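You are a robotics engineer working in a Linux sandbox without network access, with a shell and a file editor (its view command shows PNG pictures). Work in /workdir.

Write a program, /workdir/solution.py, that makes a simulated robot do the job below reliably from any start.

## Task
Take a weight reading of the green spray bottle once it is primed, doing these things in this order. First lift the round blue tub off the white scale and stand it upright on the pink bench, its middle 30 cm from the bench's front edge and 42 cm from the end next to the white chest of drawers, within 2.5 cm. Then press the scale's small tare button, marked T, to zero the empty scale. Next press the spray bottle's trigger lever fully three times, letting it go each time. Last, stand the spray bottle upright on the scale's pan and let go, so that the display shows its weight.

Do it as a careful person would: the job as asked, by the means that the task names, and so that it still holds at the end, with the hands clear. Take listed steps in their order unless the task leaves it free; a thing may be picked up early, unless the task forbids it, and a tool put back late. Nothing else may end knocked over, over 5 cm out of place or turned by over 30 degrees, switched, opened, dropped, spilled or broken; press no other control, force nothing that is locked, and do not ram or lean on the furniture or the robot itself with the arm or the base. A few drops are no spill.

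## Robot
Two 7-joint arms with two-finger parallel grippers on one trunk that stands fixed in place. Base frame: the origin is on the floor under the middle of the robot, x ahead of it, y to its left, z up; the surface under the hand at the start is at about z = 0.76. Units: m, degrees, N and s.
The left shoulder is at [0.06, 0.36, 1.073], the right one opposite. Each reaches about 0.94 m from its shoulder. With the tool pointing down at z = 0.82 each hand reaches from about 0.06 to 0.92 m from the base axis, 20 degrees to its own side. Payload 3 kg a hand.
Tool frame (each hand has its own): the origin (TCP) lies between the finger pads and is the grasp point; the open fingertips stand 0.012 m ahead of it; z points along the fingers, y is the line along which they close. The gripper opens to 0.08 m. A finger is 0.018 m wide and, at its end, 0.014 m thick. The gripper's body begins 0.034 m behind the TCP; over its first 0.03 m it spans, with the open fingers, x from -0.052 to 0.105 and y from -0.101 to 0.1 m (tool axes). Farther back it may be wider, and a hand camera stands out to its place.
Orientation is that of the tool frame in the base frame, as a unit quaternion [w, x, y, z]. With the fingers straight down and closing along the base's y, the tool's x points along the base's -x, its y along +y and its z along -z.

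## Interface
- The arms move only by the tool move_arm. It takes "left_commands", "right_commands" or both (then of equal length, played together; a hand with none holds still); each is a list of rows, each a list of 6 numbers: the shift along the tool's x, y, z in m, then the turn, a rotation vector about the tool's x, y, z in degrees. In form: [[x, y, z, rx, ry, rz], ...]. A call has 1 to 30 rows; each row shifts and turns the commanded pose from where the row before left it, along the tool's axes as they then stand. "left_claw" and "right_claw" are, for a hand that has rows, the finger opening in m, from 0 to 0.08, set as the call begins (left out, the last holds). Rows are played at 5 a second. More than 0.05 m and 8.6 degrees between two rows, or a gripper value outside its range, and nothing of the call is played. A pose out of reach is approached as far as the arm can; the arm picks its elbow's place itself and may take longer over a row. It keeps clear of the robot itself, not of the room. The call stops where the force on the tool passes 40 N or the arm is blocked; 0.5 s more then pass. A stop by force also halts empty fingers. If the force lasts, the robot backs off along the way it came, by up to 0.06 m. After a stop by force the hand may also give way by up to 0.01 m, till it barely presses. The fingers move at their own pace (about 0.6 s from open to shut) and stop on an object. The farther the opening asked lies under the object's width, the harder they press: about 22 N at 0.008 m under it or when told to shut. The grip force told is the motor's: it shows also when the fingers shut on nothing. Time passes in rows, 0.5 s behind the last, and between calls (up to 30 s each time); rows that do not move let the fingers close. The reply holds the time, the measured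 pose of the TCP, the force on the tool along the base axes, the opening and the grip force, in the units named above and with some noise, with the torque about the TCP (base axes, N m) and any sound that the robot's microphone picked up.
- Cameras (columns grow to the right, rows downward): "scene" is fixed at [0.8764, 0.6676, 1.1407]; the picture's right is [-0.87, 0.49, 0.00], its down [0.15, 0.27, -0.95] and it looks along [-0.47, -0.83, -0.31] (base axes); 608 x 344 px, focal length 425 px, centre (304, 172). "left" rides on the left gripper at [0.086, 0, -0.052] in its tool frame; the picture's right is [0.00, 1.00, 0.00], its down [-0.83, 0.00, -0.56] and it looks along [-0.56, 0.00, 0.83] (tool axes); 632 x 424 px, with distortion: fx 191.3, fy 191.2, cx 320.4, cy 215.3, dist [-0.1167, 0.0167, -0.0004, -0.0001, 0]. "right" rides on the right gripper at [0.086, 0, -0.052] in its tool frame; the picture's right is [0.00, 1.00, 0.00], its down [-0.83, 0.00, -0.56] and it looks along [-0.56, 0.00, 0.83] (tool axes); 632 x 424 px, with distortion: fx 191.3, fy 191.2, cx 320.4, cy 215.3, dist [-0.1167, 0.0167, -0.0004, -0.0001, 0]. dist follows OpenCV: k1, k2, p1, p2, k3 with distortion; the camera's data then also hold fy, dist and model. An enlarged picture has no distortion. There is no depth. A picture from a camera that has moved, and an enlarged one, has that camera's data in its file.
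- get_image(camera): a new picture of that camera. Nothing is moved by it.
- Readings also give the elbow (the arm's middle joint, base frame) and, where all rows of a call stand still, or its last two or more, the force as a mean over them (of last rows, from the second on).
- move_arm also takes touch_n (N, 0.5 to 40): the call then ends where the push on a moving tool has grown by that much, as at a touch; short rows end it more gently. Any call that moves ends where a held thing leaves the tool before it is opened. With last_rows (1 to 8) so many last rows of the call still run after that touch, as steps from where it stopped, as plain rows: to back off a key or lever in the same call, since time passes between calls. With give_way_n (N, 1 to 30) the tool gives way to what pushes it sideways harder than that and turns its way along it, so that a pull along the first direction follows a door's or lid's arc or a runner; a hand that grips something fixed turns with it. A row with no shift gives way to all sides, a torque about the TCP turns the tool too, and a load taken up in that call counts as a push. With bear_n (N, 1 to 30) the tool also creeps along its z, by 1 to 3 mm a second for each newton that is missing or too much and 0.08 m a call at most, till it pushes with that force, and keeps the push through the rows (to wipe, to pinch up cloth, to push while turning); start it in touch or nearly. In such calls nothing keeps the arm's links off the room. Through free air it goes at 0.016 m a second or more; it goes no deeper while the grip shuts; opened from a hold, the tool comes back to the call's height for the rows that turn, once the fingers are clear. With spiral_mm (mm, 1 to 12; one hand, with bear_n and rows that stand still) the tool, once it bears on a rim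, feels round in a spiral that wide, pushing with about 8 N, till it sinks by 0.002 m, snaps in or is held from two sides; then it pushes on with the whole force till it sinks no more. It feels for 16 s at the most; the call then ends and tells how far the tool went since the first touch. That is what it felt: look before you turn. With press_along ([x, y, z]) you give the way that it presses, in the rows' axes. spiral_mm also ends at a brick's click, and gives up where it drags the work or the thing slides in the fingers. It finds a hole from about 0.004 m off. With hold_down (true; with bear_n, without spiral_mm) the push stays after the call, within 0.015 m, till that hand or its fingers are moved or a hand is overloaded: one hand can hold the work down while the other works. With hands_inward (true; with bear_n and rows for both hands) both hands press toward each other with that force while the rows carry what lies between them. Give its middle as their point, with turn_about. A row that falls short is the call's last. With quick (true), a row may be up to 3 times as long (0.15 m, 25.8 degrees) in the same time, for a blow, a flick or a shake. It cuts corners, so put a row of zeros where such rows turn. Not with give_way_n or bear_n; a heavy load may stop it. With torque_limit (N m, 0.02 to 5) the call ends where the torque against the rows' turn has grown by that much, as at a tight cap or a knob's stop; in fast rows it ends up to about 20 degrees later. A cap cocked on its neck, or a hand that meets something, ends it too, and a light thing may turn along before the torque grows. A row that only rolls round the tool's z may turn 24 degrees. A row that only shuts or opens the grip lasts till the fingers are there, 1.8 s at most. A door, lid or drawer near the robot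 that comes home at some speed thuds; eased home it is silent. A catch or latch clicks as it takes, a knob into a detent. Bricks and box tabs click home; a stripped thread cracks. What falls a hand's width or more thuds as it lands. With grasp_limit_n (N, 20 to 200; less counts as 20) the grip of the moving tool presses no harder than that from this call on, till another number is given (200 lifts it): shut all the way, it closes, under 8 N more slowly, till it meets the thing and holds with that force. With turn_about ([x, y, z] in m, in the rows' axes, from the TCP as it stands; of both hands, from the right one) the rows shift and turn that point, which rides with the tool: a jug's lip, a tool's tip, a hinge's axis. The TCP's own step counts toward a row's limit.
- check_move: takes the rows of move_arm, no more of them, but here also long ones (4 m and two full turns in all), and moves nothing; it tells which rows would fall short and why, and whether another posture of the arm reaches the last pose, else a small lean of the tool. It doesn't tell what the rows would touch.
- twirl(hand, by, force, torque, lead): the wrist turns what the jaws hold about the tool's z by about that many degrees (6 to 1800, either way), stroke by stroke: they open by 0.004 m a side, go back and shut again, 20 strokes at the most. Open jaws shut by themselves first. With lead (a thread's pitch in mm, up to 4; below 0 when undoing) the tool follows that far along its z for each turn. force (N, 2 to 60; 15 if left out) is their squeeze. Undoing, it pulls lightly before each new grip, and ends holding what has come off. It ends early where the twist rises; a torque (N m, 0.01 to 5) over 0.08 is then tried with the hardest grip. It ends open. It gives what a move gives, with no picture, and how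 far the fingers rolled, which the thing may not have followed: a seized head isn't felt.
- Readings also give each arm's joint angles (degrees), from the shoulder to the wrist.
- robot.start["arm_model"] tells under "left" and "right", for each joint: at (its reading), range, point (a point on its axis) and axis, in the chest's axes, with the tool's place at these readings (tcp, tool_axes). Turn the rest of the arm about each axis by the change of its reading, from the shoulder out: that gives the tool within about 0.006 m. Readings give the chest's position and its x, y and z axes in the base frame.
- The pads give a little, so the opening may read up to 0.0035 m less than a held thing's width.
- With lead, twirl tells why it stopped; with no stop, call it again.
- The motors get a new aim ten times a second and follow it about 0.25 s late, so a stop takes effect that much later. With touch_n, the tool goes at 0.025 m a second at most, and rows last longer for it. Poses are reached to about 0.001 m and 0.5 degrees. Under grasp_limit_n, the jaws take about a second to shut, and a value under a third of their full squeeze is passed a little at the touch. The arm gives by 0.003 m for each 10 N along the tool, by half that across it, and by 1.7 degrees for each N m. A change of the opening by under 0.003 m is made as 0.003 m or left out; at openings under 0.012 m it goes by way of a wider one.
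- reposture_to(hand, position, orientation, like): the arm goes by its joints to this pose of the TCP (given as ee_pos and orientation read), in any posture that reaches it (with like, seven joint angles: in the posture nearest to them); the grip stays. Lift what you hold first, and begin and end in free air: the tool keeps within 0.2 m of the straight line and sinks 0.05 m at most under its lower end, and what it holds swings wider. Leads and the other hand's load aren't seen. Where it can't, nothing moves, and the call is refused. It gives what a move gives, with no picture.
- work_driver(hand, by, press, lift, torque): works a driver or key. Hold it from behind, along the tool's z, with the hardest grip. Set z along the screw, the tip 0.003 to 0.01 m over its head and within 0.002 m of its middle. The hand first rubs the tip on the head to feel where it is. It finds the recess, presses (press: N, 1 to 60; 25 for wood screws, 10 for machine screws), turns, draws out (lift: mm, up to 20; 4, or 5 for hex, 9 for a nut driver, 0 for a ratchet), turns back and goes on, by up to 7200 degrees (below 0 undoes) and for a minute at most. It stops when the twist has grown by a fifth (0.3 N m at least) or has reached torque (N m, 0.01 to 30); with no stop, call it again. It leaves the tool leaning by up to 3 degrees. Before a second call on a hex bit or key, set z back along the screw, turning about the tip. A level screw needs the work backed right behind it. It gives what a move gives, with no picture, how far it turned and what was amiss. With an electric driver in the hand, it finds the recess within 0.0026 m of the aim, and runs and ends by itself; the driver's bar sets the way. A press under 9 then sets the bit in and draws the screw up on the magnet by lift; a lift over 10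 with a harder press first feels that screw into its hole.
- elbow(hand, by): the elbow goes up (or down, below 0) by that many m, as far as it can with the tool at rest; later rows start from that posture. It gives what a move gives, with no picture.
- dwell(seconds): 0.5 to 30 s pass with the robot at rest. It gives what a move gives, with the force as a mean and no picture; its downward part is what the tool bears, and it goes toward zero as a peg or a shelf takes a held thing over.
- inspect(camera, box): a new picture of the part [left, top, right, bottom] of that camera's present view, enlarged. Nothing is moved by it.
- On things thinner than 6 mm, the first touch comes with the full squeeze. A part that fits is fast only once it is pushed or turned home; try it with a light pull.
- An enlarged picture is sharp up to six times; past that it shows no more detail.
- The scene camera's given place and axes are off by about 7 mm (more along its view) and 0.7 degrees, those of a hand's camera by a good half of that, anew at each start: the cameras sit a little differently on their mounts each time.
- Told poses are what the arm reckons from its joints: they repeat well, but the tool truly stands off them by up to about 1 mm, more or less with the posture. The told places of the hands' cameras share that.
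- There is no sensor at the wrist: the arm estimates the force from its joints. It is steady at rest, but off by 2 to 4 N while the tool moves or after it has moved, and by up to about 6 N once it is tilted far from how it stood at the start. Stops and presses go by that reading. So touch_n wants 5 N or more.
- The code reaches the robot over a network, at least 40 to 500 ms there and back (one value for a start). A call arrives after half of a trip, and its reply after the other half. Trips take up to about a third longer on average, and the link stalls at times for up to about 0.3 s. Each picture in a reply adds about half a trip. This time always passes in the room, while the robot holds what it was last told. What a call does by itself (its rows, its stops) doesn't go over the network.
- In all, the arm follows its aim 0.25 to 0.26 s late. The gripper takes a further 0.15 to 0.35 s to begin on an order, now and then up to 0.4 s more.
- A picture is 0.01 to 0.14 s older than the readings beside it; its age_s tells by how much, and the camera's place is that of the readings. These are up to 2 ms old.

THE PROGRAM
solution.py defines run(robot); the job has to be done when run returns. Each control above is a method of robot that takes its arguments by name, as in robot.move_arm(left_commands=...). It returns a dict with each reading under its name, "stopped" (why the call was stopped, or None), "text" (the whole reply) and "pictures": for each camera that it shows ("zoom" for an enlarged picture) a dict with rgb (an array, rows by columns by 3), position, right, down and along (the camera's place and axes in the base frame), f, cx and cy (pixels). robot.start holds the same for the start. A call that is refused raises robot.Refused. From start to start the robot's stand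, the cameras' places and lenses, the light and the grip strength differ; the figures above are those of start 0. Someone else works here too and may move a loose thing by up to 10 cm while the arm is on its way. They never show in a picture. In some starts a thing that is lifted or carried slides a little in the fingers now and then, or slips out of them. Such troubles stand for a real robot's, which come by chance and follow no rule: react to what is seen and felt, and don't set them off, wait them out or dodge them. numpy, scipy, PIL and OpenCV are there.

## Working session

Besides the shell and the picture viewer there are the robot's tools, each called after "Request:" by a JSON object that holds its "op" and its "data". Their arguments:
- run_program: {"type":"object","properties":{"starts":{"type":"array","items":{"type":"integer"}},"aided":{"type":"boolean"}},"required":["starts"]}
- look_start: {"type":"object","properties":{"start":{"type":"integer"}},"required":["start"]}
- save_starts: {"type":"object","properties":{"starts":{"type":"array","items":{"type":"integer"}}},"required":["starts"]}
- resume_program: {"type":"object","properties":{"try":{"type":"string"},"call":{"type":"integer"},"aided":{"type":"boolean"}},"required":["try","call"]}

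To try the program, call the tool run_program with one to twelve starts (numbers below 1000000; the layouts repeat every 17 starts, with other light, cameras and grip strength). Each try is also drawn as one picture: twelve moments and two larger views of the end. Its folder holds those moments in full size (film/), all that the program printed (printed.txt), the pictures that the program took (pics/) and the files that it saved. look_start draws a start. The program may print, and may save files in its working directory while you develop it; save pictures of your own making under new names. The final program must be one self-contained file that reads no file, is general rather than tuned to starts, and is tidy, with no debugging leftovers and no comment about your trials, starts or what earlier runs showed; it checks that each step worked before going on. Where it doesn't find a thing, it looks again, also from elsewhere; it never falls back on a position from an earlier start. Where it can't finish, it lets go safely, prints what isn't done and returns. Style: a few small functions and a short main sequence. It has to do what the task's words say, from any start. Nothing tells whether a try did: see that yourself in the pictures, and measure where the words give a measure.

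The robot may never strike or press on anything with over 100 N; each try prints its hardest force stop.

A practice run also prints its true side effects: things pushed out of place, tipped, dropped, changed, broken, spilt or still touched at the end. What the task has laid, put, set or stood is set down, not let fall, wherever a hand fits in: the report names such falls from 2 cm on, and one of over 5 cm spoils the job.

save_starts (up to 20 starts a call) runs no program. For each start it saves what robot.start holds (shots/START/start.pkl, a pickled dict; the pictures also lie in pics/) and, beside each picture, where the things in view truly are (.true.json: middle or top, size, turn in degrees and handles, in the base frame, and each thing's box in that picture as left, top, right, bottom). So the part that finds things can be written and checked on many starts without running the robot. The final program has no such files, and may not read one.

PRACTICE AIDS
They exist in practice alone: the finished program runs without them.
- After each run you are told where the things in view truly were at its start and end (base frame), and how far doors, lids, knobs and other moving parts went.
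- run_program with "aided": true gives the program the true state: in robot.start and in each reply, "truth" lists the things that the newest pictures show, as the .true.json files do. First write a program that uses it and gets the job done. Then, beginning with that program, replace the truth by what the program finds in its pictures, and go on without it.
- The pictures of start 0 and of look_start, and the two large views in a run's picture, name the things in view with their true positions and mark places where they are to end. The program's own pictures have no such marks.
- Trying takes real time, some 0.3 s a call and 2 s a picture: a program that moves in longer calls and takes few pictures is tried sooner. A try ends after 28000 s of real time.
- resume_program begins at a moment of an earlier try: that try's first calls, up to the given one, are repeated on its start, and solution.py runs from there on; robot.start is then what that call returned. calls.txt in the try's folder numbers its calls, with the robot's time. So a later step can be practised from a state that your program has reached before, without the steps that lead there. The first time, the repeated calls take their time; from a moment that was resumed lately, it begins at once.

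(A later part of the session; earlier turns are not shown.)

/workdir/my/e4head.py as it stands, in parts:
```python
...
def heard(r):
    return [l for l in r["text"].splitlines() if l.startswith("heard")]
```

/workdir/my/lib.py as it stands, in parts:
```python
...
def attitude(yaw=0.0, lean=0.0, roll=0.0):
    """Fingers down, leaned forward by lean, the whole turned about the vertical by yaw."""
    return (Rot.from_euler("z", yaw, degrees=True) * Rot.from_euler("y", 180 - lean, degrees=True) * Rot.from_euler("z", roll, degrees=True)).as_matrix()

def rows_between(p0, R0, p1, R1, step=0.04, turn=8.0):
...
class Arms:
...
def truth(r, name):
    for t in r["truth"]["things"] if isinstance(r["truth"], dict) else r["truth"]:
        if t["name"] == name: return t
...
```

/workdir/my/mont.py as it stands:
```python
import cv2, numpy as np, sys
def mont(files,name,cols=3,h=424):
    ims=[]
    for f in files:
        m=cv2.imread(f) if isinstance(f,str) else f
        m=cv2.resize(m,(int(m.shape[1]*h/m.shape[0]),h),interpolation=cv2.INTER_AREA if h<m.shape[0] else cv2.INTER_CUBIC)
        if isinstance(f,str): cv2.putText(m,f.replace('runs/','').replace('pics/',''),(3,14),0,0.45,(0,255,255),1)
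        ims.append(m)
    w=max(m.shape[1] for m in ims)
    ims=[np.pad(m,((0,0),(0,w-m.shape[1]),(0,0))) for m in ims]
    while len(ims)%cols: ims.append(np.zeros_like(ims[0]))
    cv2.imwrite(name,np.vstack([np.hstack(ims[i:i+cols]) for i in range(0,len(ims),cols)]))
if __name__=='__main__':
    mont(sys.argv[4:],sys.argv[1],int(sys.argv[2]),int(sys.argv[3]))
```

Request:
{"op": "resume_program", "data": {"try": "005_start2", "call": 32, "aided": true}}

```text
start 2: the program ran to its end; ended at 68 s after 9 calls; force stops 0; side effects: none; picture: runs/006_start2/film.png
truly, at the start (base frame, m): hair mask tub middle [0.578, 0.16, 0.799], turned 90.0 degrees; packing bench top [0.7, -0.48, 0.76], turned 90.0 degrees; kitchen scale tare button middle [0.474, 0.105, 0.779], slid to -0.0 (shut 0.0, open 0.002); water spray bottle trigger middle [0.52, -0.039, 0.941], turned to -0.0 degrees (shut 0.0, open 20.0); water spray bottle middle [0.52, -0.009, 0.873], turned 90.0 degrees; kitchen scale pan top [0.578, 0.16, 0.778], turned -90.0 degrees; olive handbag flap middle [0.568, -0.22, 0.888], turned to -0.0 degrees (shut 0.0, open 150.0); desk fan vanes middle [0.829, 0.13, 1.025], turned to -0.0 degrees (shut 0.0, open 180.0); hair mask tub lid middle [0.578, 0.16, 0.817], turned 90.0 degrees; olive handbag middle [0.59, -0.22, 0.83], turned -90.0 degrees; kitchen scale middle [0.56, 0.16, 0.769], turned -90.0 degrees; desk fan speed dial middle [0.8, 0.134, 0.807], turned to 0.0 degrees (shut 0.0, open 120.0); desk fan middle [0.87, 0.124, 0.959], turned -98.0 degrees; index card middle [0.515, -0.01, 0.76], turned 180.0 degrees; index card middle [0.65, -0.01, 0.76], turned -180.0 degrees; ink pad middle [0.755, -0.14, 0.768], turned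 -90.0 degrees
truly, at the end (base frame, m): hair mask tub middle [0.479, -0.151, 0.781], turned 90.0 degrees; packing bench top [0.7, -0.48, 0.76], turned 90.0 degrees; kitchen scale tare button middle [0.474, 0.105, 0.779], slid to -0.0 (shut 0.0, open 0.002); water spray bottle trigger middle [0.52, -0.039, 0.941], turned to -0.0 degrees (shut 0.0, open 20.0); water spray bottle middle [0.52, -0.009, 0.873], turned 90.0 degrees; kitchen scale pan top [0.578, 0.16, 0.778], turned -90.0 degrees; index card middle [0.515, -0.01, 0.76], turned 180.0 degrees; hair mask tub lid middle [0.479, -0.151, 0.799], turned 90.0 degrees; index card middle [0.65, -0.01, 0.76], turned -180.0 degrees; olive handbag flap middle [0.568, -0.22, 0.888], turned to -0.0 degrees (shut 0.0, open 150.0); kitchen scale middle [0.56, 0.16, 0.769], turned -90.0 degrees; olive handbag middle [0.59, -0.22, 0.83], turned -90.0 degrees; rubber stamp middle [0.75, -0.005, 0.799], turned -90.0 degrees; ink pad middle [0.755, -0.14, 0.768], turned -90.0 degrees; desk fan speed dial middle [0.8, 0.134, 0.807], turned to 0.0 degrees (shut 0.0, open 120.0); desk fan vanes middle [0.829, 0.13, 1.025], turned to -0.0 degrees (shut 0.0, open 180.0)
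truly, parts that move: kitchen scale tare button slides from 0 (shut) to 2 (open) mm: -0 at the start, -0 to 1.5 on the way, -0 at the end; water spray bottle trigger turns from 0 (shut) to 20 (open) degrees: -0 at the start, -0 to -0 on the way, -0 at the end; olive handbag flap turns from 0 (shut) to 150 (open) degrees: -0 at the start, -0 to -0 on the way, -0 at the end; desk fan vanes turns from 0 (shut) to 180 (open) degrees: -0 at the start, -0 to -0 on the way, -0 at the end; desk fan speed dial turns from 0 (shut) to 120 (open) degrees: 0 at the start, 0 to 0 on the way, 0 at the end; nude eyeshadow palette lid turns from 0 (shut) to 120 (open) degrees: -0 at the start, -0 to -0 on the way, -0 at the end
  bottle after tare [ 5.2e-01 -7.0e-04  7.6e-01] 90.0 0 trigger -0.0
left at [0.4205 0.0487 1.1692] err [ 0.0005 -0.0006 -0.0008] rot 0.3 F [-0.4, -0.1, -1.0] w 0.08 0.1 q [42.6, -15.1, -1.6, 120.6, -0.5, 74.8, -18.7] t 57.1
repose [ 4.3980e-01 -1.1000e-03  1.1497e+00] [46.6, -17.2, 10.0, 143.4, -101.0, 55.3, -52.3] None 60.5
left at [ 0.4198 -0.0154  0.9362] err [-0.0017  0.0003  0.0008] rot 0.4 F [-1.4, 0.3, -2.1] w 0.08 0.0 q [48.0, 12.0, 15.4, 143.8, -111.6, 72.4, -24.2] t 62.5
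  bottle before [ 5.2e-01 -7.0e-04  7.6e-01] 90.0 0 trigger -0.0
left at [ 0.4713 -0.0159  0.9264] err [ 0.0005 -0.0002 -0.0003] rot 0.5 F [-2.4, 1.2, -2.0] w 0.08 0.1 q [44.9, 16.6, 12.3, 138.4, -117.2, 69.9, -24.8] t 64.2
  bottle nearer [ 5.2e-01 -7.0e-04  7.6e-01] 90.0 0 trigger -0.0
left at [ 0.5196 -0.0151  0.9175] err [-0.0004  0.0006 -0.0005] rot 0.3 F [-4.5, 1.6, -2.6] w 0.08 0.0 q [44.5, 20.8, 7.2, 133.0, -122.5, 66.5, -23.7] t 67.5
  bottle in [ 5.2e-01 -7.0e-04  7.6e-01] 90.0 0 trigger -0.0
```

```bash
cd /workdir; cat > my/e6.py <<'E'
def state(robot, tag):
    r = robot.get_image(camera="left")
    b, t = truth(r, "water spray bottle"), truth(r, "water spray bottle trigger")
    a = np.radians(b["yaw"]); back = np.array([np.cos(a), np.sin(a), 0])
    c, pv = np.array(b["centre"]), np.array(t["pivot"])
    d = pv - c
    tilt = np.degrees(np.arctan2(d @ back, d[2]) - np.arctan2(-0.0267, 0.0905))
    print("   ", tag, "c", c, "pivot", pv, "yaw", b["yaw"], "tilt", b["tilt"], round(tilt, 1), "foot", b["foot_top_z"][0], "trig", t["now"])
    return c + 0.0083 * back, b["yaw"], back

def quiet(A, p, R, claw):
    p0, R0 = A.pose("left")
    A.r = A.robot.move_arm(left_commands=rows_between(p0, R0, p, R), left_claw=claw)
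    return (A.r["left_grip_width"], A.r["left_grasp_force"]) + tuple(heard(A.r))

def run(robot):
    A = Arms(robot); L = "left"
    for h, r0, dr, db in VARIANTS:
        print("VARIANT", h, r0, dr, db)
        for i in range(2):
            bt, yaw, back = state(robot, "start")
            rad = 0.0168 if h - np.radians(r0) * 0.03 > 0.916 else 0.0135
            w0 = rad + 0.0455; w1 = w0 - 0.0145 - (0.918 - h) * 0.3
            def pose(s, gap=0.0):
                R = attitude(yaw - 90, 80, 180 - r0 + dr * s)
                y = R[:, 1] * np.sign(R[:, 1] @ back)
                rear = np.array([bt[0], bt[1], h - np.radians(r0) * 0.03]) + (rad + db * s) * back
                return rear - (w0 + (w1 - w0) * s) / 2 * y, R
            log = [quiet(A, *pose(0), 0.076)]
            if i == 0: print("   closing dir", pose(1)[1][:, 1].round(3))
            log.append(quiet(A, *pose(0), w0 + 0.002))
            for s in (0.35, 0.7, 1.0):
                log.append(quiet(A, *pose(s), w0 + (w1 - w0) * s - (0.002 + 0.002 * s)))
            state(robot, "pressed")
            for s in (0.6, 0.25):
                log.append(quiet(A, *pose(s), w0 + (w1 - w0) * s - 0.002))
            log.append(quiet(A, *pose(0), 0.076))
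            print("   ", log)
    state(robot, "end")
VARIANTS = [(0.918, 0, 2, 0.0), (0.918, 0, 3.5, 0.0), (0.918, 0, 2, 0.003), (0.912, 0, 1.5, 0.001), (0.930, 0, 2, 0.001)]
E
cat my/lib.py my/e4head.py my/e6.py > solution.py; cat runs/006_start2/calls.txt | tail -3
```

```text
39 64.5 s get_image
40 67.5 s move_arm
41 67.8 s get_image
```

Request:
{"op": "resume_program", "data": {"try": "006_start2", "call": 40, "aided": true}}

```text
start 2: the program ran to its end; ended at 204 s after 101 calls; force stops 0; side effects: spray trigger is still touched; picture: runs/007_start2/film.png
truly, at the start (base frame, m): hair mask tub middle [0.578, 0.16, 0.799], turned 90.0 degrees; packing bench top [0.7, -0.48, 0.76], turned 90.0 degrees; kitchen scale tare button middle [0.474, 0.105, 0.779], slid to -0.0 (shut 0.0, open 0.002); water spray bottle trigger middle [0.52, -0.039, 0.941], turned to -0.0 degrees (shut 0.0, open 20.0); water spray bottle middle [0.52, -0.009, 0.873], turned 90.0 degrees; kitchen scale pan top [0.578, 0.16, 0.778], turned -90.0 degrees; olive handbag flap middle [0.568, -0.22, 0.888], turned to -0.0 degrees (shut 0.0, open 150.0); desk fan vanes middle [0.829, 0.13, 1.025], turned to -0.0 degrees (shut 0.0, open 180.0); hair mask tub lid middle [0.578, 0.16, 0.817], turned 90.0 degrees; olive handbag middle [0.59, -0.22, 0.83], turned -90.0 degrees; kitchen scale middle [0.56, 0.16, 0.769], turned -90.0 degrees; desk fan speed dial middle [0.8, 0.134, 0.807], turned to 0.0 degrees (shut 0.0, open 120.0); desk fan middle [0.87, 0.124, 0.959], turned -98.0 degrees; index card middle [0.515, -0.01, 0.76], turned 180.0 degrees; index card middle [0.65, -0.01, 0.76], turned -180.0 degrees; ink pad middle [0.755, -0.14, 0.768],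 turned -90.0 degrees
truly, at the end (base frame, m): hair mask tub middle [0.46, -0.191, 0.781], turned 72.0 degrees; packing bench top [0.7, -0.48, 0.76], turned 90.0 degrees; kitchen scale tare button middle [0.474, 0.105, 0.779], slid to -0.0 (shut 0.0, open 0.002); water spray bottle trigger middle [0.503, -0.216, 0.93], turned to -0.0 degrees (shut 0.0, open 20.0); water spray bottle middle [0.507, -0.166, 0.875], turned 84.0 degrees; kitchen scale pan top [0.578, 0.16, 0.778], turned -90.0 degrees; olive handbag flap middle [0.568, -0.22, 0.888], turned to -0.0 degrees (shut 0.0, open 150.0); hair mask tub lid middle [0.46, -0.191, 0.799], turned 72.0 degrees; olive handbag middle [0.59, -0.22, 0.83], turned -90.0 degrees; index card middle [0.515, -0.011, 0.76], turned -180.0 degrees; index card middle [0.65, -0.01, 0.76], turned -180.0 degrees; ink pad middle [0.755, -0.14, 0.768], turned -90.0 degrees; hand cream pot lid middle [0.695, -0.35, 0.796], turned -90.0 degrees; hand cream pot middle [0.695, -0.35, 0.779], turned -90.0 degrees; highlighter box middle [0.54, -0.43, 0.764], turned -48.0 degrees; rubber stamp middle [0.75, -0.005, 0.799], turned -90.0 degrees
truly, parts that move: kitchen scale tare button slides from 0 (shut) to 2 (open) mm: -0 at the start, -0 to -0 on the way, -0 at the end; water spray bottle trigger turns from 0 (shut) to 20 (open) degrees: -0 at the start, -0 to 20 on the way, -0 at the end; olive handbag flap turns from 0 (shut) to 150 (open) degrees: -0 at the start, -0 to -0 on the way, -0 at the end; desk fan vanes turns from 0 (shut) to 180 (open) degrees: -0 at the start, -0 to -0 on the way, -0 at the end; desk fan speed dial turns from 0 (shut) to 120 (open) degrees: 0 at the start, 0 to 0 on the way, 0 at the end; nude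 eyeshadow palette lid turns from 0 (shut) to 120 (open) degrees: -0 at the start, -0 to -0 on the way, -0 at the end; binder clip lever turns from 0 (shut) to 41 (open) degrees: -0 at the start, -0 to -0 on the way, -0 at the end
.0764, 0.2), (0.0643, 0.4), (0.057, 7.3), (0.0517, 7.7, 'heard: click'), (0.0479, 12.6), (0.0539, 7.1), (0.0587, 6.2), (0.0759, 1.2)]
VARIANT 0.918 0 2 0.003
    start c [ 0.516 -0.046  0.873] pivot [ 0.514 -0.072  0.964] yaw 87.0 tilt 1 0.5 foot 0.76 trig -0.0
   closing dir [-0.058 -0.998 -0.034]
    pressed c [ 0.515 -0.046  0.874] pivot [ 0.514 -0.068  0.966] yaw 87.0 tilt 2 3.0 foot 0.76 trig 20.0
    [(0.0756, 0.0), (0.0646, 0.1), (0.0567, 6.6), (0.0505, 8.5, 'heard: click'), (0.0475, 13.2), (0.0543, 7.4), (0.0587, 5.3), (0.0757, 0.8)]
    start c [ 0.515 -0.056  0.874] pivot [ 0.514 -0.079  0.966] yaw 86.0 tilt 2 2.4 foot 0.76 trig -0.0
    pressed c [ 0.514 -0.056  0.875] pivot [ 0.512 -0.078  0.967] yaw 85.0 tilt 3 2.9 foot 0.76 trig 20.0
    [(0.0756, 0.2), (0.0648, 0.6), (0.0569, 6.7), (0.0508, 8.3, 'heard: click'), (0.0473, 12.3), (0.0541, 7.4), (0.0587, 4.7), (0.0757, 0.7)]
VARIANT 0.912 0 1.5 0.001
    start c [ 0.513 -0.065  0.874] pivot [ 0.511 -0.089  0.965] yaw 85.0 tilt 2 1.6 foot 0.76 trig -0.0
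   closing dir [-0.092 -0.995 -0.026]
    pressed c [ 0.513 -0.068  0.875] pivot [ 0.511 -0.089  0.967] yaw 83.0 tilt 4 3.5 foot 0.76 trig 20.0
    [(0.0755, 0.0), (0.0607, 0.0), (0.0522, 5.9), (0.0466, 6.7, 'heard: click'), (0.0413, 8.3), (0.0479, 1.0), (0.0528, 0.0), (0.0757, 0.4)]
    start c [ 0.511 -0.092  0.877] pivot [ 0.51  -0.106  0.97 ] yaw 84.0 tilt 8 7.9 foot 0.759 trig -0.0
    pressed c [ 0.509 -0.108  0.878] pivot [ 0.507 -0.118  0.972] yaw 82.0 tilt 10 10.3 foot 0.758 trig -0.0
    [(0.0757, 0.1), (0.0607, 0.7), (0.051, 0.2), (0.0442, 0.1), (0.0384, 0.4), (0.0475, 0.3), (0.0528, 0.1), (0.0757, 0.1)]
VARIANT 0.93 0 2 0.001
    start c [ 0.507 -0.129  0.872] pivot [ 0.504 -0.155  0.963] yaw 83.0 tilt 0 0.4 foot 0.76 trig -0.0
   closing dir [-0.128 -0.991 -0.034]
    pressed c [ 0.507 -0.137  0.874] pivot [ 0.505 -0.17   0.962] yaw 84.0 tilt 4 -4.1 foot 0.758 trig -0.0
    [(0.0756, 0.0), (0.0645, 0.0), (0.0554, 0.1), (0.0512, 0.0), (0.0469, 0.0), (0.0539, 0.2), (0.0578, 0.0), (0.0755, 0.1)]
    start c [ 0.506 -0.15   0.875] pivot [ 0.503 -0.193  0.959] yaw 84.0 tilt 11 -10.7 foot 0.755 trig -0.0
    pressed c [ 0.507 -0.151  0.875] pivot [ 0.504 -0.194  0.959] yaw 84.0 tilt 11 -10.7 foot 0.755 trig -0.0
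    [(0.0756, 0.1), (0.0646, 0.1), (0.0554, 0.0), (0.0513, 0.1), (0.0473, 0.1), (0.0541, 0.0), (0.0579, 0.1), (0.0759, 0.0)]
    end c [ 0.507 -0.166  0.875] pivot [ 0.504 -0.219  0.953] yaw 84.0 tilt 18 -17.8 foot 0.752 trig -0.0
```

```bash
cd /workdir; d=$(ls -d runs/* | tail -1); cat $d/printed.txt | head -42
```

```text
VARIANT 0.918 0 2 0.0
    start c [ 0.52  -0.009  0.873] pivot [ 0.52  -0.035  0.963] yaw 90.0 tilt 0 0.3 foot 0.76 trig -0.0
   closing dir [-0.006 -0.999 -0.034]
    pressed c [ 0.519 -0.011  0.874] pivot [ 0.519 -0.034  0.965] yaw 89.0 tilt 2 2.3 foot 0.76 trig 20.0
    [(0.0759, 0.2), (0.0639, 0.1), (0.0564, 6.9), (0.0517, 8.5, 'heard: click'), (0.0481, 13.3), (0.054, 7.9), (0.0588, 6.0), (0.076, 0.1)]
    start c [ 0.519 -0.018  0.874] pivot [ 0.519 -0.042  0.965] yaw 89.0 tilt 2 1.7 foot 0.76 trig -0.0
    pressed c [ 0.518 -0.021  0.874] pivot [ 0.517 -0.044  0.966] yaw 88.0 tilt 2 2.4 foot 0.76 trig 20.0
    [(0.0757, 0.0), (0.065, 0.7), (0.0565, 5.9), (0.0505, 9.2, 'heard: click'), (0.0475, 12.6), (0.0541, 6.8), (0.0582, 4.6), (0.0762, 0.5)]
VARIANT 0.918 0 3.5 0.0
    start c [ 0.519 -0.029  0.875] pivot [ 0.518 -0.051  0.966] yaw 88.0 tilt 3 2.8 foot 0.76 trig -0.0
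   closing dir [-0.045 -0.997 -0.06 ]
    pressed c [ 0.517 -0.032  0.875] pivot [ 0.516 -0.055  0.966] yaw 87.0 tilt 2 2.2 foot 0.761 trig 20.0
    [(0.076, 0.2), (0.0643, 0.5), (0.0571, 6.5), (0.0512, 8.3, 'heard: click'), (0.0475, 10.6), (0.0536, 7.2), (0.0583, 5.8), (0.0766, 0.5)]
    start c [ 0.516 -0.038  0.873] pivot [ 0.515 -0.063  0.964] yaw 88.0 tilt 1 1.1 foot 0.76 trig -0.0
    pressed c [ 0.516 -0.039  0.873] pivot [ 0.515 -0.064  0.964] yaw 87.0 tilt 1 1.1 foot 0.76 trig 20.0
    [(0.0764, 0.2), (0.0643, 0.4), (0.057, 7.3), (0.0517, 7.7, 'heard: click'), (0.0479, 12.6), (0.0539, 7.1), (0.0587, 6.2), (0.0759, 1.2)]
VARIANT 0.918 0 2 0.003
    start c [ 0.516 -0.046  0.873] pivot [ 0.514 -0.072  0.964] yaw 87.0 tilt 1 0.5 foot 0.76 trig -0.0
   closing dir [-0.058 -0.998 -0.034]
    pressed c [ 0.515 -0.046  0.874] pivot [ 0.514 -0.068  0.966] yaw 87.0 tilt 2 3.0 foot 0.76 trig 20.0
    [(0.0756, 0.0), (0.0646, 0.1), (0.0567, 6.6), (0.0505, 8.5, 'heard: click'), (0.0475, 13.2), (0.0543, 7.4), (0.0587, 5.3), (0.0757, 0.8)]
    start c [ 0.515 -0.056  0.874] pivot [ 0.514 -0.079  0.966] yaw 86.0 tilt 2 2.4 foot 0.76 trig -0.0
    pressed c [ 0.514 -0.056  0.875] pivot [ 0.512 -0.078  0.967] yaw 85.0 tilt 3 2.9 foot 0.76 trig 20.0
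    [(0.0756, 0.2), (0.0648, 0.6), (0.0569, 6.7), (0.0508, 8.3, 'heard: click'), (0.0473, 12.3), (0.0541, 7.4), (0.0587, 4.7), (0.0757, 0.7)]
VARIANT 0.912 0 1.5 0.001
    start c [ 0.513 -0.065  0.874] pivot [ 0.511 -0.089  0.965] yaw 85.0 tilt 2 1.6 foot 0.76 trig -0.0
   closing dir [-0.092 -0.995 -0.026]
    pressed c [ 0.513 -0.068  0.875] pivot [ 0.511 -0.089  0.967] yaw 83.0 tilt 4 3.5 foot 0.76 trig 20.0
    [(0.0755, 0.0), (0.0607, 0.0), (0.0522, 5.9), (0.0466, 6.7, 'heard: click'), (0.0413, 8.3), (0.0479, 1.0), (0.0528, 0.0), (0.0757, 0.4)]
    start c [ 0.511 -0.092  0.877] pivot [ 0.51  -0.106  0.97 ] yaw 84.0 tilt 8 7.9 foot 0.759 trig -0.0
    pressed c [ 0.509 -0.108  0.878] pivot [ 0.507 -0.118  0.972] yaw 82.0 tilt 10 10.3 foot 0.758 trig -0.0
    [(0.0757, 0.1), (0.0607, 0.7), (0.051, 0.2), (0.0442, 0.1), (0.0384, 0.4), (0.0475, 0.3), (0.0528, 0.1), (0.0757, 0.1)]
VARIANT 0.93 0 2 0.001
    start c [ 0.507 -0.129  0.872] pivot [ 0.504 -0.155  0.963] yaw 83.0 tilt 0 0.4 foot 0.76 trig -0.0
   closing dir [-0.128 -0.991 -0.034]
    pressed c [ 0.507 -0.137  0.874] pivot [ 0.505 -0.17   0.962] yaw 84.0 tilt 4 -4.1 foot 0.758 trig -0.0
    [(0.0756, 0.0), (0.0645, 0.0), (0.0554, 0.1), (0.0512, 0.0), (0.0469, 0.0), (0.0539, 0.2), (0.0578, 0.0), (0.0755, 0.1)]
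    start c [ 0.506 -0.15   0.875] pivot [ 0.503 -0.193  0.959] yaw 84.0 tilt 11 -10.7 foot 0.755 trig -0.0
    pressed c [ 0.507 -0.151  0.875] pivot [ 0.504 -0.194  0.959] yaw 84.0 tilt 11 -10.7 foot 0.755 trig -0.0
    [(0.0756, 0.1), (0.0646, 0.1), (0.0554, 0.0), (0.0513, 0.1), (0.0473, 0.1), (0.0541, 0.0), (0.0579, 0.1), (0.0759, 0.0)]
    end c [ 0.507 -0.166  0.875] pivot [ 0.504 -0.219  0.953] yaw 84.0 tilt 18 -17.8 foot 0.752 trig -0.0
```

```bash
cd /workdir; python3 - <<'E'
s=open('my/e6.py').read()
s=s[:s.index('def run')]
open('my/e6head.py','w').write(s)
E
cat > my/e7.py <<'E'
def run(robot):
    A = Arms(robot); L = "left"
    for h, r0, dr, db in [(0.918, 0, 3, 0.0)]:
        for i in range(1):
            bt, yaw, back = state(robot, "start")
            rad = 0.0168
            w0 = rad + 0.0455; w1 = w0 - 0.0145
            def pose(s):
                R = attitude(yaw - 90, 80, 180 - r0 + dr * s)
                y = R[:, 1] * np.sign(R[:, 1] @ back)
                rear = np.array([bt[0], bt[1], h]) + (rad + db * s) * back
                return rear - (w0 + (w1 - w0) * s) / 2 * y, R
            for s, c in [(0, 0.064), (0.3, 0.056), (0.65, 0.050), (1, 0.044), (0.75, 0.049), (0.5, 0.053), (0.25, 0.057), (0, 0.061), (0, 0.065), (0, 0.070), (0, 0.076)]:
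                print(s, c, quiet(A, *pose(s), c), A.pose(L)[0], "asked", pose(s)[0].round(4), A.r["left_contact_force"])
                state(robot, "")
                if c in (0.064, 0.044, 0.057, 0.065, 0.076): robot.inspect(camera="left", box=[220, 200, 420, 335])
E
cat my/lib.py my/e4head.py my/e6head.py my/e7.py > solution.py
```

```text
(no output)
```

Request:
{"op": "resume_program", "data": {"try": "006_start2", "call": 40, "aided": true}}

```text
start 2: the program ran to its end; ended at 96 s after 28 calls; force stops 0; side effects: spray trigger was pressed out of turn; spray trigger is still touched; picture: runs/008_start2/film.png
truly, at the start (base frame, m): hair mask tub middle [0.578, 0.16, 0.799], turned 90.0 degrees; packing bench top [0.7, -0.48, 0.76], turned 90.0 degrees; kitchen scale tare button middle [0.474, 0.105, 0.779], slid to -0.0 (shut 0.0, open 0.002); water spray bottle trigger middle [0.52, -0.039, 0.941], turned to -0.0 degrees (shut 0.0, open 20.0); water spray bottle middle [0.52, -0.009, 0.873], turned 90.0 degrees; kitchen scale pan top [0.578, 0.16, 0.778], turned -90.0 degrees; olive handbag flap middle [0.568, -0.22, 0.888], turned to -0.0 degrees (shut 0.0, open 150.0); desk fan vanes middle [0.829, 0.13, 1.025], turned to -0.0 degrees (shut 0.0, open 180.0); hair mask tub lid middle [0.578, 0.16, 0.817], turned 90.0 degrees; olive handbag middle [0.59, -0.22, 0.83], turned -90.0 degrees; kitchen scale middle [0.56, 0.16, 0.769], turned -90.0 degrees; desk fan speed dial middle [0.8, 0.134, 0.807], turned to 0.0 degrees (shut 0.0, open 120.0); desk fan middle [0.87, 0.124, 0.959], turned -98.0 degrees; index card middle [0.515, -0.01, 0.76], turned 180.0 degrees; index card middle [0.65, -0.01, 0.76], turned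 -180.0 degrees; ink pad middle [0.755, -0.14, 0.768], turned -90.0 degrees
truly, at the end (base frame, m): hair mask tub middle [0.479, -0.151, 0.781], turned 90.0 degrees; packing bench top [0.7, -0.48, 0.76], turned 90.0 degrees; kitchen scale tare button middle [0.474, 0.105, 0.779], slid to -0.0 (shut 0.0, open 0.002); water spray bottle trigger middle [0.52, -0.046, 0.944], turned to -0.0 degrees (shut 0.0, open 20.0); water spray bottle middle [0.52, -0.019, 0.875], turned 89.0 degrees; kitchen scale pan top [0.578, 0.16, 0.778], turned -90.0 degrees; index card middle [0.515, -0.01, 0.76], turned -180.0 degrees; hair mask tub lid middle [0.479, -0.151, 0.799], turned 90.0 degrees; index card middle [0.65, -0.01, 0.76], turned -180.0 degrees; olive handbag flap middle [0.568, -0.22, 0.888], turned to -0.0 degrees (shut 0.0, open 150.0); kitchen scale middle [0.56, 0.16, 0.769], turned -90.0 degrees; olive handbag middle [0.59, -0.22, 0.83], turned -90.0 degrees; rubber stamp middle [0.75, -0.005, 0.799], turned -90.0 degrees; ink pad middle [0.755, -0.14, 0.768], turned -90.0 degrees; desk fan speed dial middle [0.8, 0.134, 0.807], turned to 0.0 degrees (shut 0.0, open 120.0); desk fan vanes middle [0.829, 0.13, 1.025], turned to -0.0 degrees (shut 0.0, open 180.0)
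truly, parts that move: kitchen scale tare button slides from 0 (shut) to 2 (open) mm: -0 at the start, -0 to -0 on the way, -0 at the end; water spray bottle trigger turns from 0 (shut) to 20 (open) degrees: -0 at the start, -0 to 20 on the way, -0 at the end; olive handbag flap turns from 0 (shut) to 150 (open) degrees: -0 at the start, -0 to -0 on the way, -0 at the end; desk fan vanes turns from 0 (shut) to 180 (open) degrees: -0 at the start, -0 to -0 on the way, -0 at the end; desk fan speed dial turns from 0 (shut) to 120 (open) degrees: 0 at the start, 0 to 0 on the way, 0 at the end
    start c [ 0.52  -0.009  0.873] pivot [ 0.52  -0.035  0.963] yaw 90.0 tilt 0 0.3 foot 0.76 trig -0.0
0 0.064 (0.064, 0.4) [ 0.5195 -0.0152  0.9181] asked [ 0.52  -0.015  0.918] [-3.6, 1.7, -2.1]
     c [ 0.52  -0.009  0.873] pivot [ 0.52  -0.035  0.963] yaw 90.0 tilt 0 0.3 foot 0.76 trig -0.0
0.3 0.056 (0.0578, 6.5) [ 0.5201 -0.0131  0.9173] asked [ 0.5199 -0.0129  0.9176] [-3.4, 1.2, -2.9]
     c [ 0.52  -0.01   0.873] pivot [ 0.52  -0.037  0.964] yaw 90.0 tilt 0 -0.1 foot 0.76 trig 6.7
0.65 0.05 (0.0529, 8.5, 'heard: click') [ 0.5199 -0.0108  0.9166] asked [ 0.5198 -0.0103  0.9171] [-3.4, 1.3, -2.7]
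     c [ 0.52  -0.011  0.873] pivot [ 0.52  -0.036  0.964] yaw 89.0 tilt 1 1.1 foot 0.76 trig 13.4
1 0.044 (0.0477, 9.6) [ 0.5201 -0.0071  0.9171] asked [ 0.5198 -0.0078  0.9168] [-2.2, -0.5, -1.4]
     c [ 0.52  -0.01   0.875] pivot [ 0.52  -0.035  0.966] yaw 88.0 tilt 1 1.1 foot 0.761 trig 20.0
0.75 0.049 (0.0513, 7.8, 'heard: click') [ 0.5194 -0.0098  0.918 ] asked [ 0.5198 -0.0096  0.917 ] [0.2, -0.1, 0.6]
     c [ 0.519 -0.013  0.875] pivot [ 0.518 -0.035  0.966] yaw 88.0 tilt 3 2.8 foot 0.76 trig 15.4
0.5 0.053 (0.0555, 6.4) [ 0.52   -0.011   0.9157] asked [ 0.5199 -0.0114  0.9173] [-3.3, 1.8, -1.9]
     c [ 0.52  -0.012  0.875] pivot [ 0.52  -0.033  0.967] yaw 89.0 tilt 3 3.6 foot 0.76 trig 8.1
0.25 0.057 (0.0597, 5.0) [ 0.5201 -0.0137  0.9196] asked [ 0.5199 -0.0132  0.9176] [0.3, -0.4, -1.7]
     c [ 0.52  -0.015  0.876] pivot [ 0.519 -0.034  0.968] yaw 89.0 tilt 5 4.8 foot 0.759 trig 4.9
0 0.061 (0.0604, 3.9) [ 0.52   -0.0157  0.9172] asked [ 0.52  -0.015  0.918] [-1.4, 1.8, -0.1]
     c [ 0.52  -0.015  0.876] pivot [ 0.519 -0.035  0.968] yaw 89.0 tilt 5 4.2 foot 0.759 trig 1.5
0 0.065 (0.0655, 0.7) [ 0.5201 -0.0141  0.9171] asked [ 0.52  -0.015  0.918] [-0.1, -0.3, -2.9]
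     c [ 0.52  -0.015  0.876] pivot [ 0.519 -0.034  0.968] yaw 89.0 tilt 5 4.8 foot 0.759 trig -0.0
0 0.07 (0.0698, 0.4) [ 0.5198 -0.0157  0.918 ] asked [ 0.52  -0.015  0.918] [-1.8, 1.8, -3.1]
     c [ 0.52  -0.018  0.875] pivot [ 0.519 -0.039  0.967] yaw 89.0 tilt 3 3.6 foot 0.76 trig -0.0
0 0.076 (0.0759, 0.2) [ 0.5204 -0.0144  0.9181] asked [ 0.52  -0.015  0.918] [-1.8, -0.8, -3.3]
     c [ 0.52  -0.019  0.875] pivot [ 0.52  -0.041  0.966] yaw 89.0 tilt 3 2.8 foot 0.76 trig -0.0
```

```bash
cd /workdir; d=$(ls -d runs/* | tail -1); cd $d/pics; python3 /workdir/my/mont.py /workdir/my/m.png 3 400 $(ls *zoom.png) $(ls *left.png | tail -1); cat ../printed.txt | head -8
```

```text
    start c [ 0.52  -0.009  0.873] pivot [ 0.52  -0.035  0.963] yaw 90.0 tilt 0 0.3 foot 0.76 trig -0.0
0 0.064 (0.064, 0.4) [ 0.5195 -0.0152  0.9181] asked [ 0.52  -0.015  0.918] [-3.6, 1.7, -2.1]
     c [ 0.52  -0.009  0.873] pivot [ 0.52  -0.035  0.963] yaw 90.0 tilt 0 0.3 foot 0.76 trig -0.0
0.3 0.056 (0.0578, 6.5) [ 0.5201 -0.0131  0.9173] asked [ 0.5199 -0.0129  0.9176] [-3.4, 1.2, -2.9]
     c [ 0.52  -0.01   0.873] pivot [ 0.52  -0.037  0.964] yaw 90.0 tilt 0 -0.1 foot 0.76 trig 6.7
0.65 0.05 (0.0529, 8.5, 'heard: click') [ 0.5199 -0.0108  0.9166] asked [ 0.5198 -0.0103  0.9171] [-3.4, 1.3, -2.7]
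     c [ 0.52  -0.011  0.873] pivot [ 0.52  -0.036  0.964] yaw 89.0 tilt 1 1.1 foot 0.76 trig 13.4
1 0.044 (0.0477, 9.6) [ 0.5201 -0.0071  0.9171] asked [ 0.5198 -0.0078  0.9168] [-2.2, -0.5, -1.4]
```

View /workdir/my/m.png

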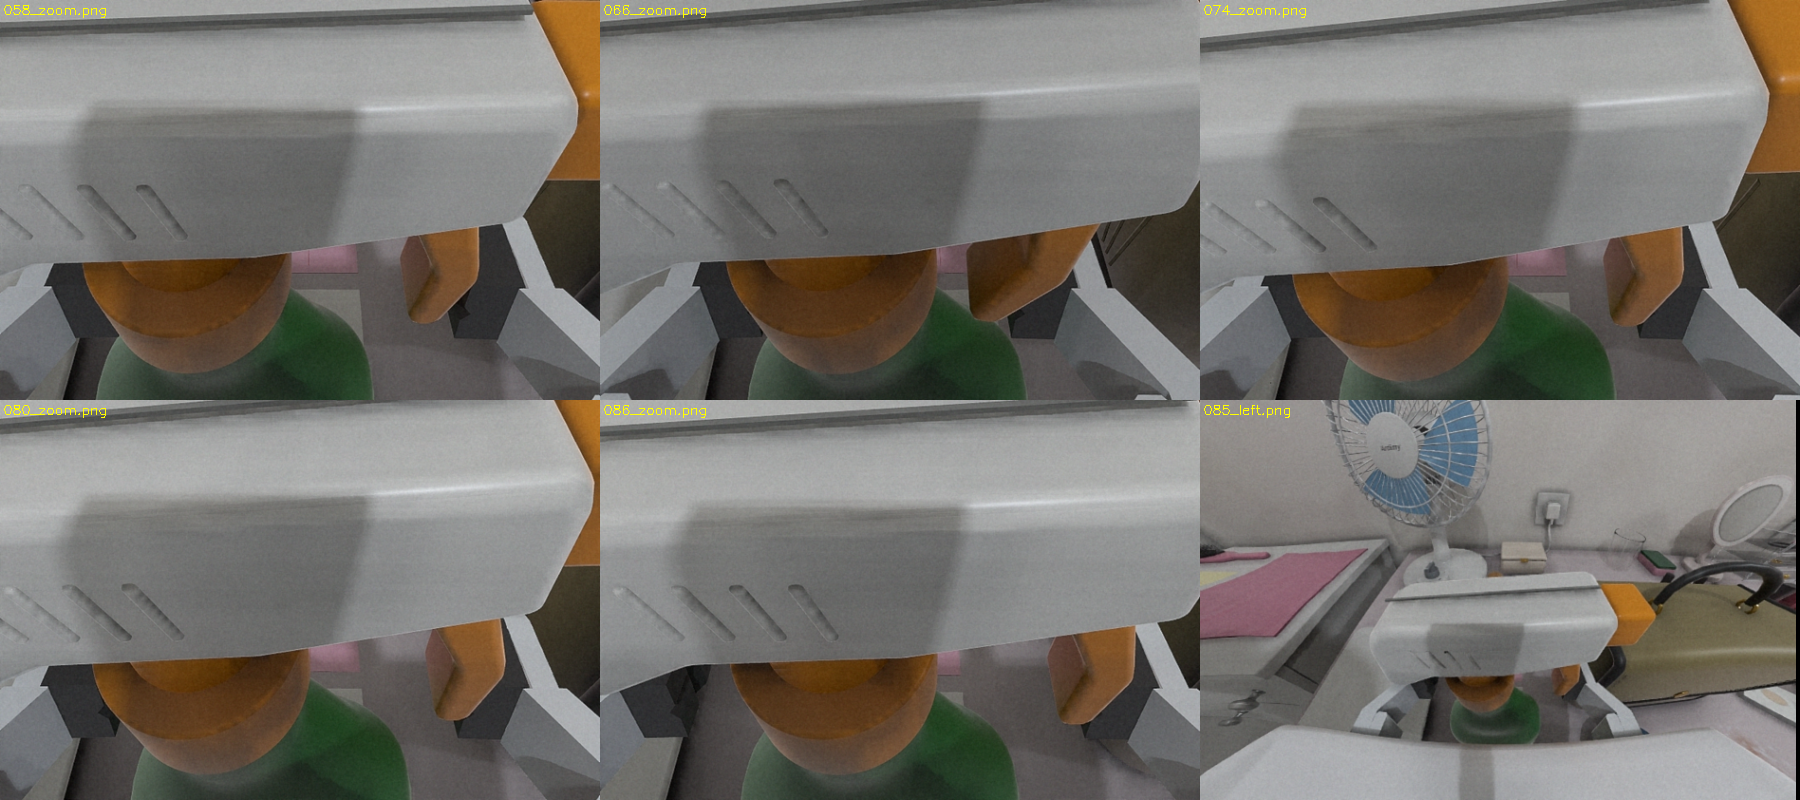

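```bash
cd /workdir; cat > my/e7.py <<'E'
def run(robot):
    A = Arms(robot); L = "left"
    for h, dr, steps in [(0.928, 0, 0), (0.928, 2, 0), (0.931, 0, 1)]:
        print("VARIANT", h, dr, steps)
        for i in range(3):
            bt, yaw, back = state(robot, "start")
            rad = 0.0168
            w0 = rad + 0.046; w1 = w0 - 0.0105
            def pose(s):
                R = attitude(yaw - 90, 80, 180 + dr * s)
                y = R[:, 1] * np.sign(R[:, 1] @ back)
                rear = np.array([bt[0], bt[1], h]) + rad * back
                return rear - (w0 + (w1 - w0) * s) / 2 * y, R
            log = [quiet(A, *pose(0), 0.072)]
            for s, c in [[(0, 0.065), (0.4, 0.056), (1, 0.046), (0.4, 0.056), (0, 0.066), (0, 0.072)], [(0, 0.065), (1, 0.046), (0, 0.072)]][steps]:
                log.append(quiet(A, *pose(s), c))
                if s == 1: state(robot, "   pressed")
            print(log)
    state(robot, "end")
E
cat my/lib.py my/e4head.py my/e6head.py my/e7.py > solution.py
```

```text
(no output)
```

Request:
{"op": "resume_program", "data": {"try": "006_start2", "call": 40, "aided": true}}

```text
start 2: the program ran to its end; ended at 165 s after 73 calls; force stops 0; side effects: spray is still touched; picture: runs/009_start2/film.png
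truly, at the start (base frame, m): hair mask tub middle [0.578, 0.16, 0.799], turned 90.0 degrees; packing bench top [0.7, -0.48, 0.76], turned 90.0 degrees; kitchen scale tare button middle [0.474, 0.105, 0.779], slid to -0.0 (shut 0.0, open 0.002); water spray bottle trigger middle [0.52, -0.039, 0.941], turned to -0.0 degrees (shut 0.0, open 20.0); water spray bottle middle [0.52, -0.009, 0.873], turned 90.0 degrees; kitchen scale pan top [0.578, 0.16, 0.778], turned -90.0 degrees; olive handbag flap middle [0.568, -0.22, 0.888], turned to -0.0 degrees (shut 0.0, open 150.0); desk fan vanes middle [0.829, 0.13, 1.025], turned to -0.0 degrees (shut 0.0, open 180.0); hair mask tub lid middle [0.578, 0.16, 0.817], turned 90.0 degrees; olive handbag middle [0.59, -0.22, 0.83], turned -90.0 degrees; kitchen scale middle [0.56, 0.16, 0.769], turned -90.0 degrees; desk fan speed dial middle [0.8, 0.134, 0.807], turned to 0.0 degrees (shut 0.0, open 120.0); desk fan middle [0.87, 0.124, 0.959], turned -98.0 degrees; index card middle [0.515, -0.01, 0.76], turned 180.0 degrees; index card middle [0.65, -0.01, 0.76], turned -180.0 degrees; ink pad middle [0.755, -0.14, 0.768], turned -90.0 degrees
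truly, at the end (base frame, m): hair mask tub middle [0.479, -0.151, 0.781], turned 90.0 degrees; packing bench top [0.7, -0.48, 0.76], turned 90.0 degrees; kitchen scale tare button middle [0.474, 0.105, 0.779], slid to -0.0 (shut 0.0, open 0.002); water spray bottle trigger middle [0.483, -0.005, 0.94], turned to -0.0 degrees (shut 0.0, open 20.0); water spray bottle middle [0.501, 0.024, 0.874], turned 54.0 degrees; kitchen scale pan top [0.578, 0.16, 0.778], turned -90.0 degrees; index card middle [0.518, 0.007, 0.76], turned 174.0 degrees; hair mask tub lid middle [0.479, -0.151, 0.799], turned 90.0 degrees; index card middle [0.65, -0.01, 0.76], turned -180.0 degrees; kitchen scale middle [0.56, 0.16, 0.769], turned -90.0 degrees; olive handbag flap middle [0.568, -0.22, 0.888], turned to -0.0 degrees (shut 0.0, open 150.0); olive handbag middle [0.59, -0.22, 0.83], turned -90.0 degrees; rubber stamp middle [0.75, -0.005, 0.799], turned -90.0 degrees; ink pad middle [0.755, -0.14, 0.768], turned -90.0 degrees; desk fan speed dial middle [0.8, 0.134, 0.807], turned to 0.0 degrees (shut 0.0, open 120.0); desk fan vanes middle [0.829, 0.13, 1.025], turned to -0.0 degrees (shut 0.0, open 180.0)
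truly, parts that move: kitchen scale tare button slides from 0 (shut) to 2 (open) mm: -0 at the start, -0 to -0 on the way, -0 at the end; water spray bottle trigger turns from 0 (shut) to 20 (open) degrees: -0 at the start, -0 to 20 on the way, -0 at the end; olive handbag flap turns from 0 (shut) to 150 (open) degrees: -0 at the start, -0 to -0 on the way, -0 at the end; desk fan vanes turns from 0 (shut) to 180 (open) degrees: -0 at the start, -0 to -0 on the way, -0 at the end; desk fan speed dial turns from 0 (shut) to 120 (open) degrees: 0 at the start, 0 to 0 on the way, 0 at the end
foot 0.76 trig 20.0
[(0.0721, 0.0), (0.0653, 0.2), (0.0588, 10.2), (0.0532, 17.9, 'heard: click'), (0.0592, 10.3), (0.0665, 0.5), (0.0725, 0.1)]
    start c [ 0.517 -0.009  0.873] pivot [ 0.515 -0.036  0.963] yaw 85.0 tilt 0 -0.3 foot 0.76 trig -0.0
       pressed c [ 0.517 -0.01   0.873] pivot [ 0.514 -0.035  0.964] yaw 85.0 tilt 1 1.0 foot 0.76 trig 20.0
[(0.0725, 0.1), (0.0654, 0.1), (0.0594, 10.1), (0.0532, 17.3, 'heard: click'), (0.0589, 9.9), (0.0661, 0.6), (0.0721, 0.1)]
VARIANT 0.928 2 0
    start c [ 0.516 -0.012  0.873] pivot [ 0.514 -0.038  0.963] yaw 85.0 tilt 0 0.3 foot 0.76 trig -0.0
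       pressed c [ 0.516 -0.011  0.873] pivot [ 0.513 -0.038  0.963] yaw 84.0 tilt 0 -0.4 foot 0.76 trig 20.0
[(0.0721, 0.1), (0.0653, 0.1), (0.0589, 9.5), (0.0531, 18.0, 'heard: click'), (0.0589, 10.3), (0.0658, 0.1), (0.0718, 0.0)]
    start c [ 0.515 -0.012  0.873] pivot [ 0.512 -0.038  0.963] yaw 84.0 tilt 0 0.2 foot 0.76 trig -0.0
       pressed c [ 0.514 -0.013  0.873] pivot [ 0.511 -0.039  0.963] yaw 83.0 tilt 0 0.2 foot 0.76 trig 20.0
[(0.0718, 0.1), (0.0648, 0.1), (0.0594, 9.0), (0.0529, 20.4, 'heard: click'), (0.0589, 9.3), (0.0661, 0.1), (0.0723, 0.0)]
    start c [ 0.515 -0.009  0.873] pivot [ 0.512 -0.035  0.963] yaw 82.0 tilt 0 0.2 foot 0.76 trig -0.0
       pressed c [ 0.515 -0.01   0.873] pivot [ 0.511 -0.036  0.963] yaw 82.0 tilt 0 0.1 foot 0.76 trig 20.0
[(0.0723, 0.0), (0.0654, 1.1), (0.0592, 9.4), (0.0529, 17.4, 'heard: click'), (0.0594, 9.1), (0.0666, 0.1), (0.0717, 0.7)]
VARIANT 0.931 0 1
    start c [ 0.513 -0.005  0.873] pivot [ 0.507 -0.031  0.963] yaw 78.0 tilt 0 -0.1 foot 0.76 trig -0.0
       pressed c [ 0.509 -0.003  0.874] pivot [ 0.502 -0.029  0.965] yaw 72.0 tilt 1 -0.0 foot 0.761 trig 20.0
[(0.0716, 0.0), (0.0646, 0.5), (0.0539, 16.8, 'heard: click'), (0.0718, 0.1)]
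    start c [0.508 0.003 0.874] pivot [ 0.5   -0.027  0.963] yaw 70.0 tilt 3 -2.7 foot 0.759 trig -0.0
       pressed c [0.505 0.004 0.875] pivot [ 0.494 -0.019  0.966] yaw 64.0 tilt 1 0.8 foot 0.762 trig 20.0
[(0.0718, 0.0), (0.065, 0.5), (0.0534, 20.5, 'heard: click'), (0.0725, 0.0)]
    start c [0.505 0.013 0.874] pivot [ 0.491 -0.017  0.963] yaw 60.0 tilt 4 -3.9 foot 0.758 trig -0.0
       pressed c [0.497 0.013 0.876] pivot [ 0.486 -0.012  0.966] yaw 59.0 tilt 2 -0.3 foot 0.761 trig 20.0
[(0.0725, 0.3), (0.0646, 0.3), (0.0536, 17.0, 'heard: click'), (0.0717, 0.1)]
    end c [0.501 0.024 0.874] pivot [ 0.486 -0.003  0.963] yaw 54.0 tilt 3 -2.6 foot 0.758 trig -0.0
```

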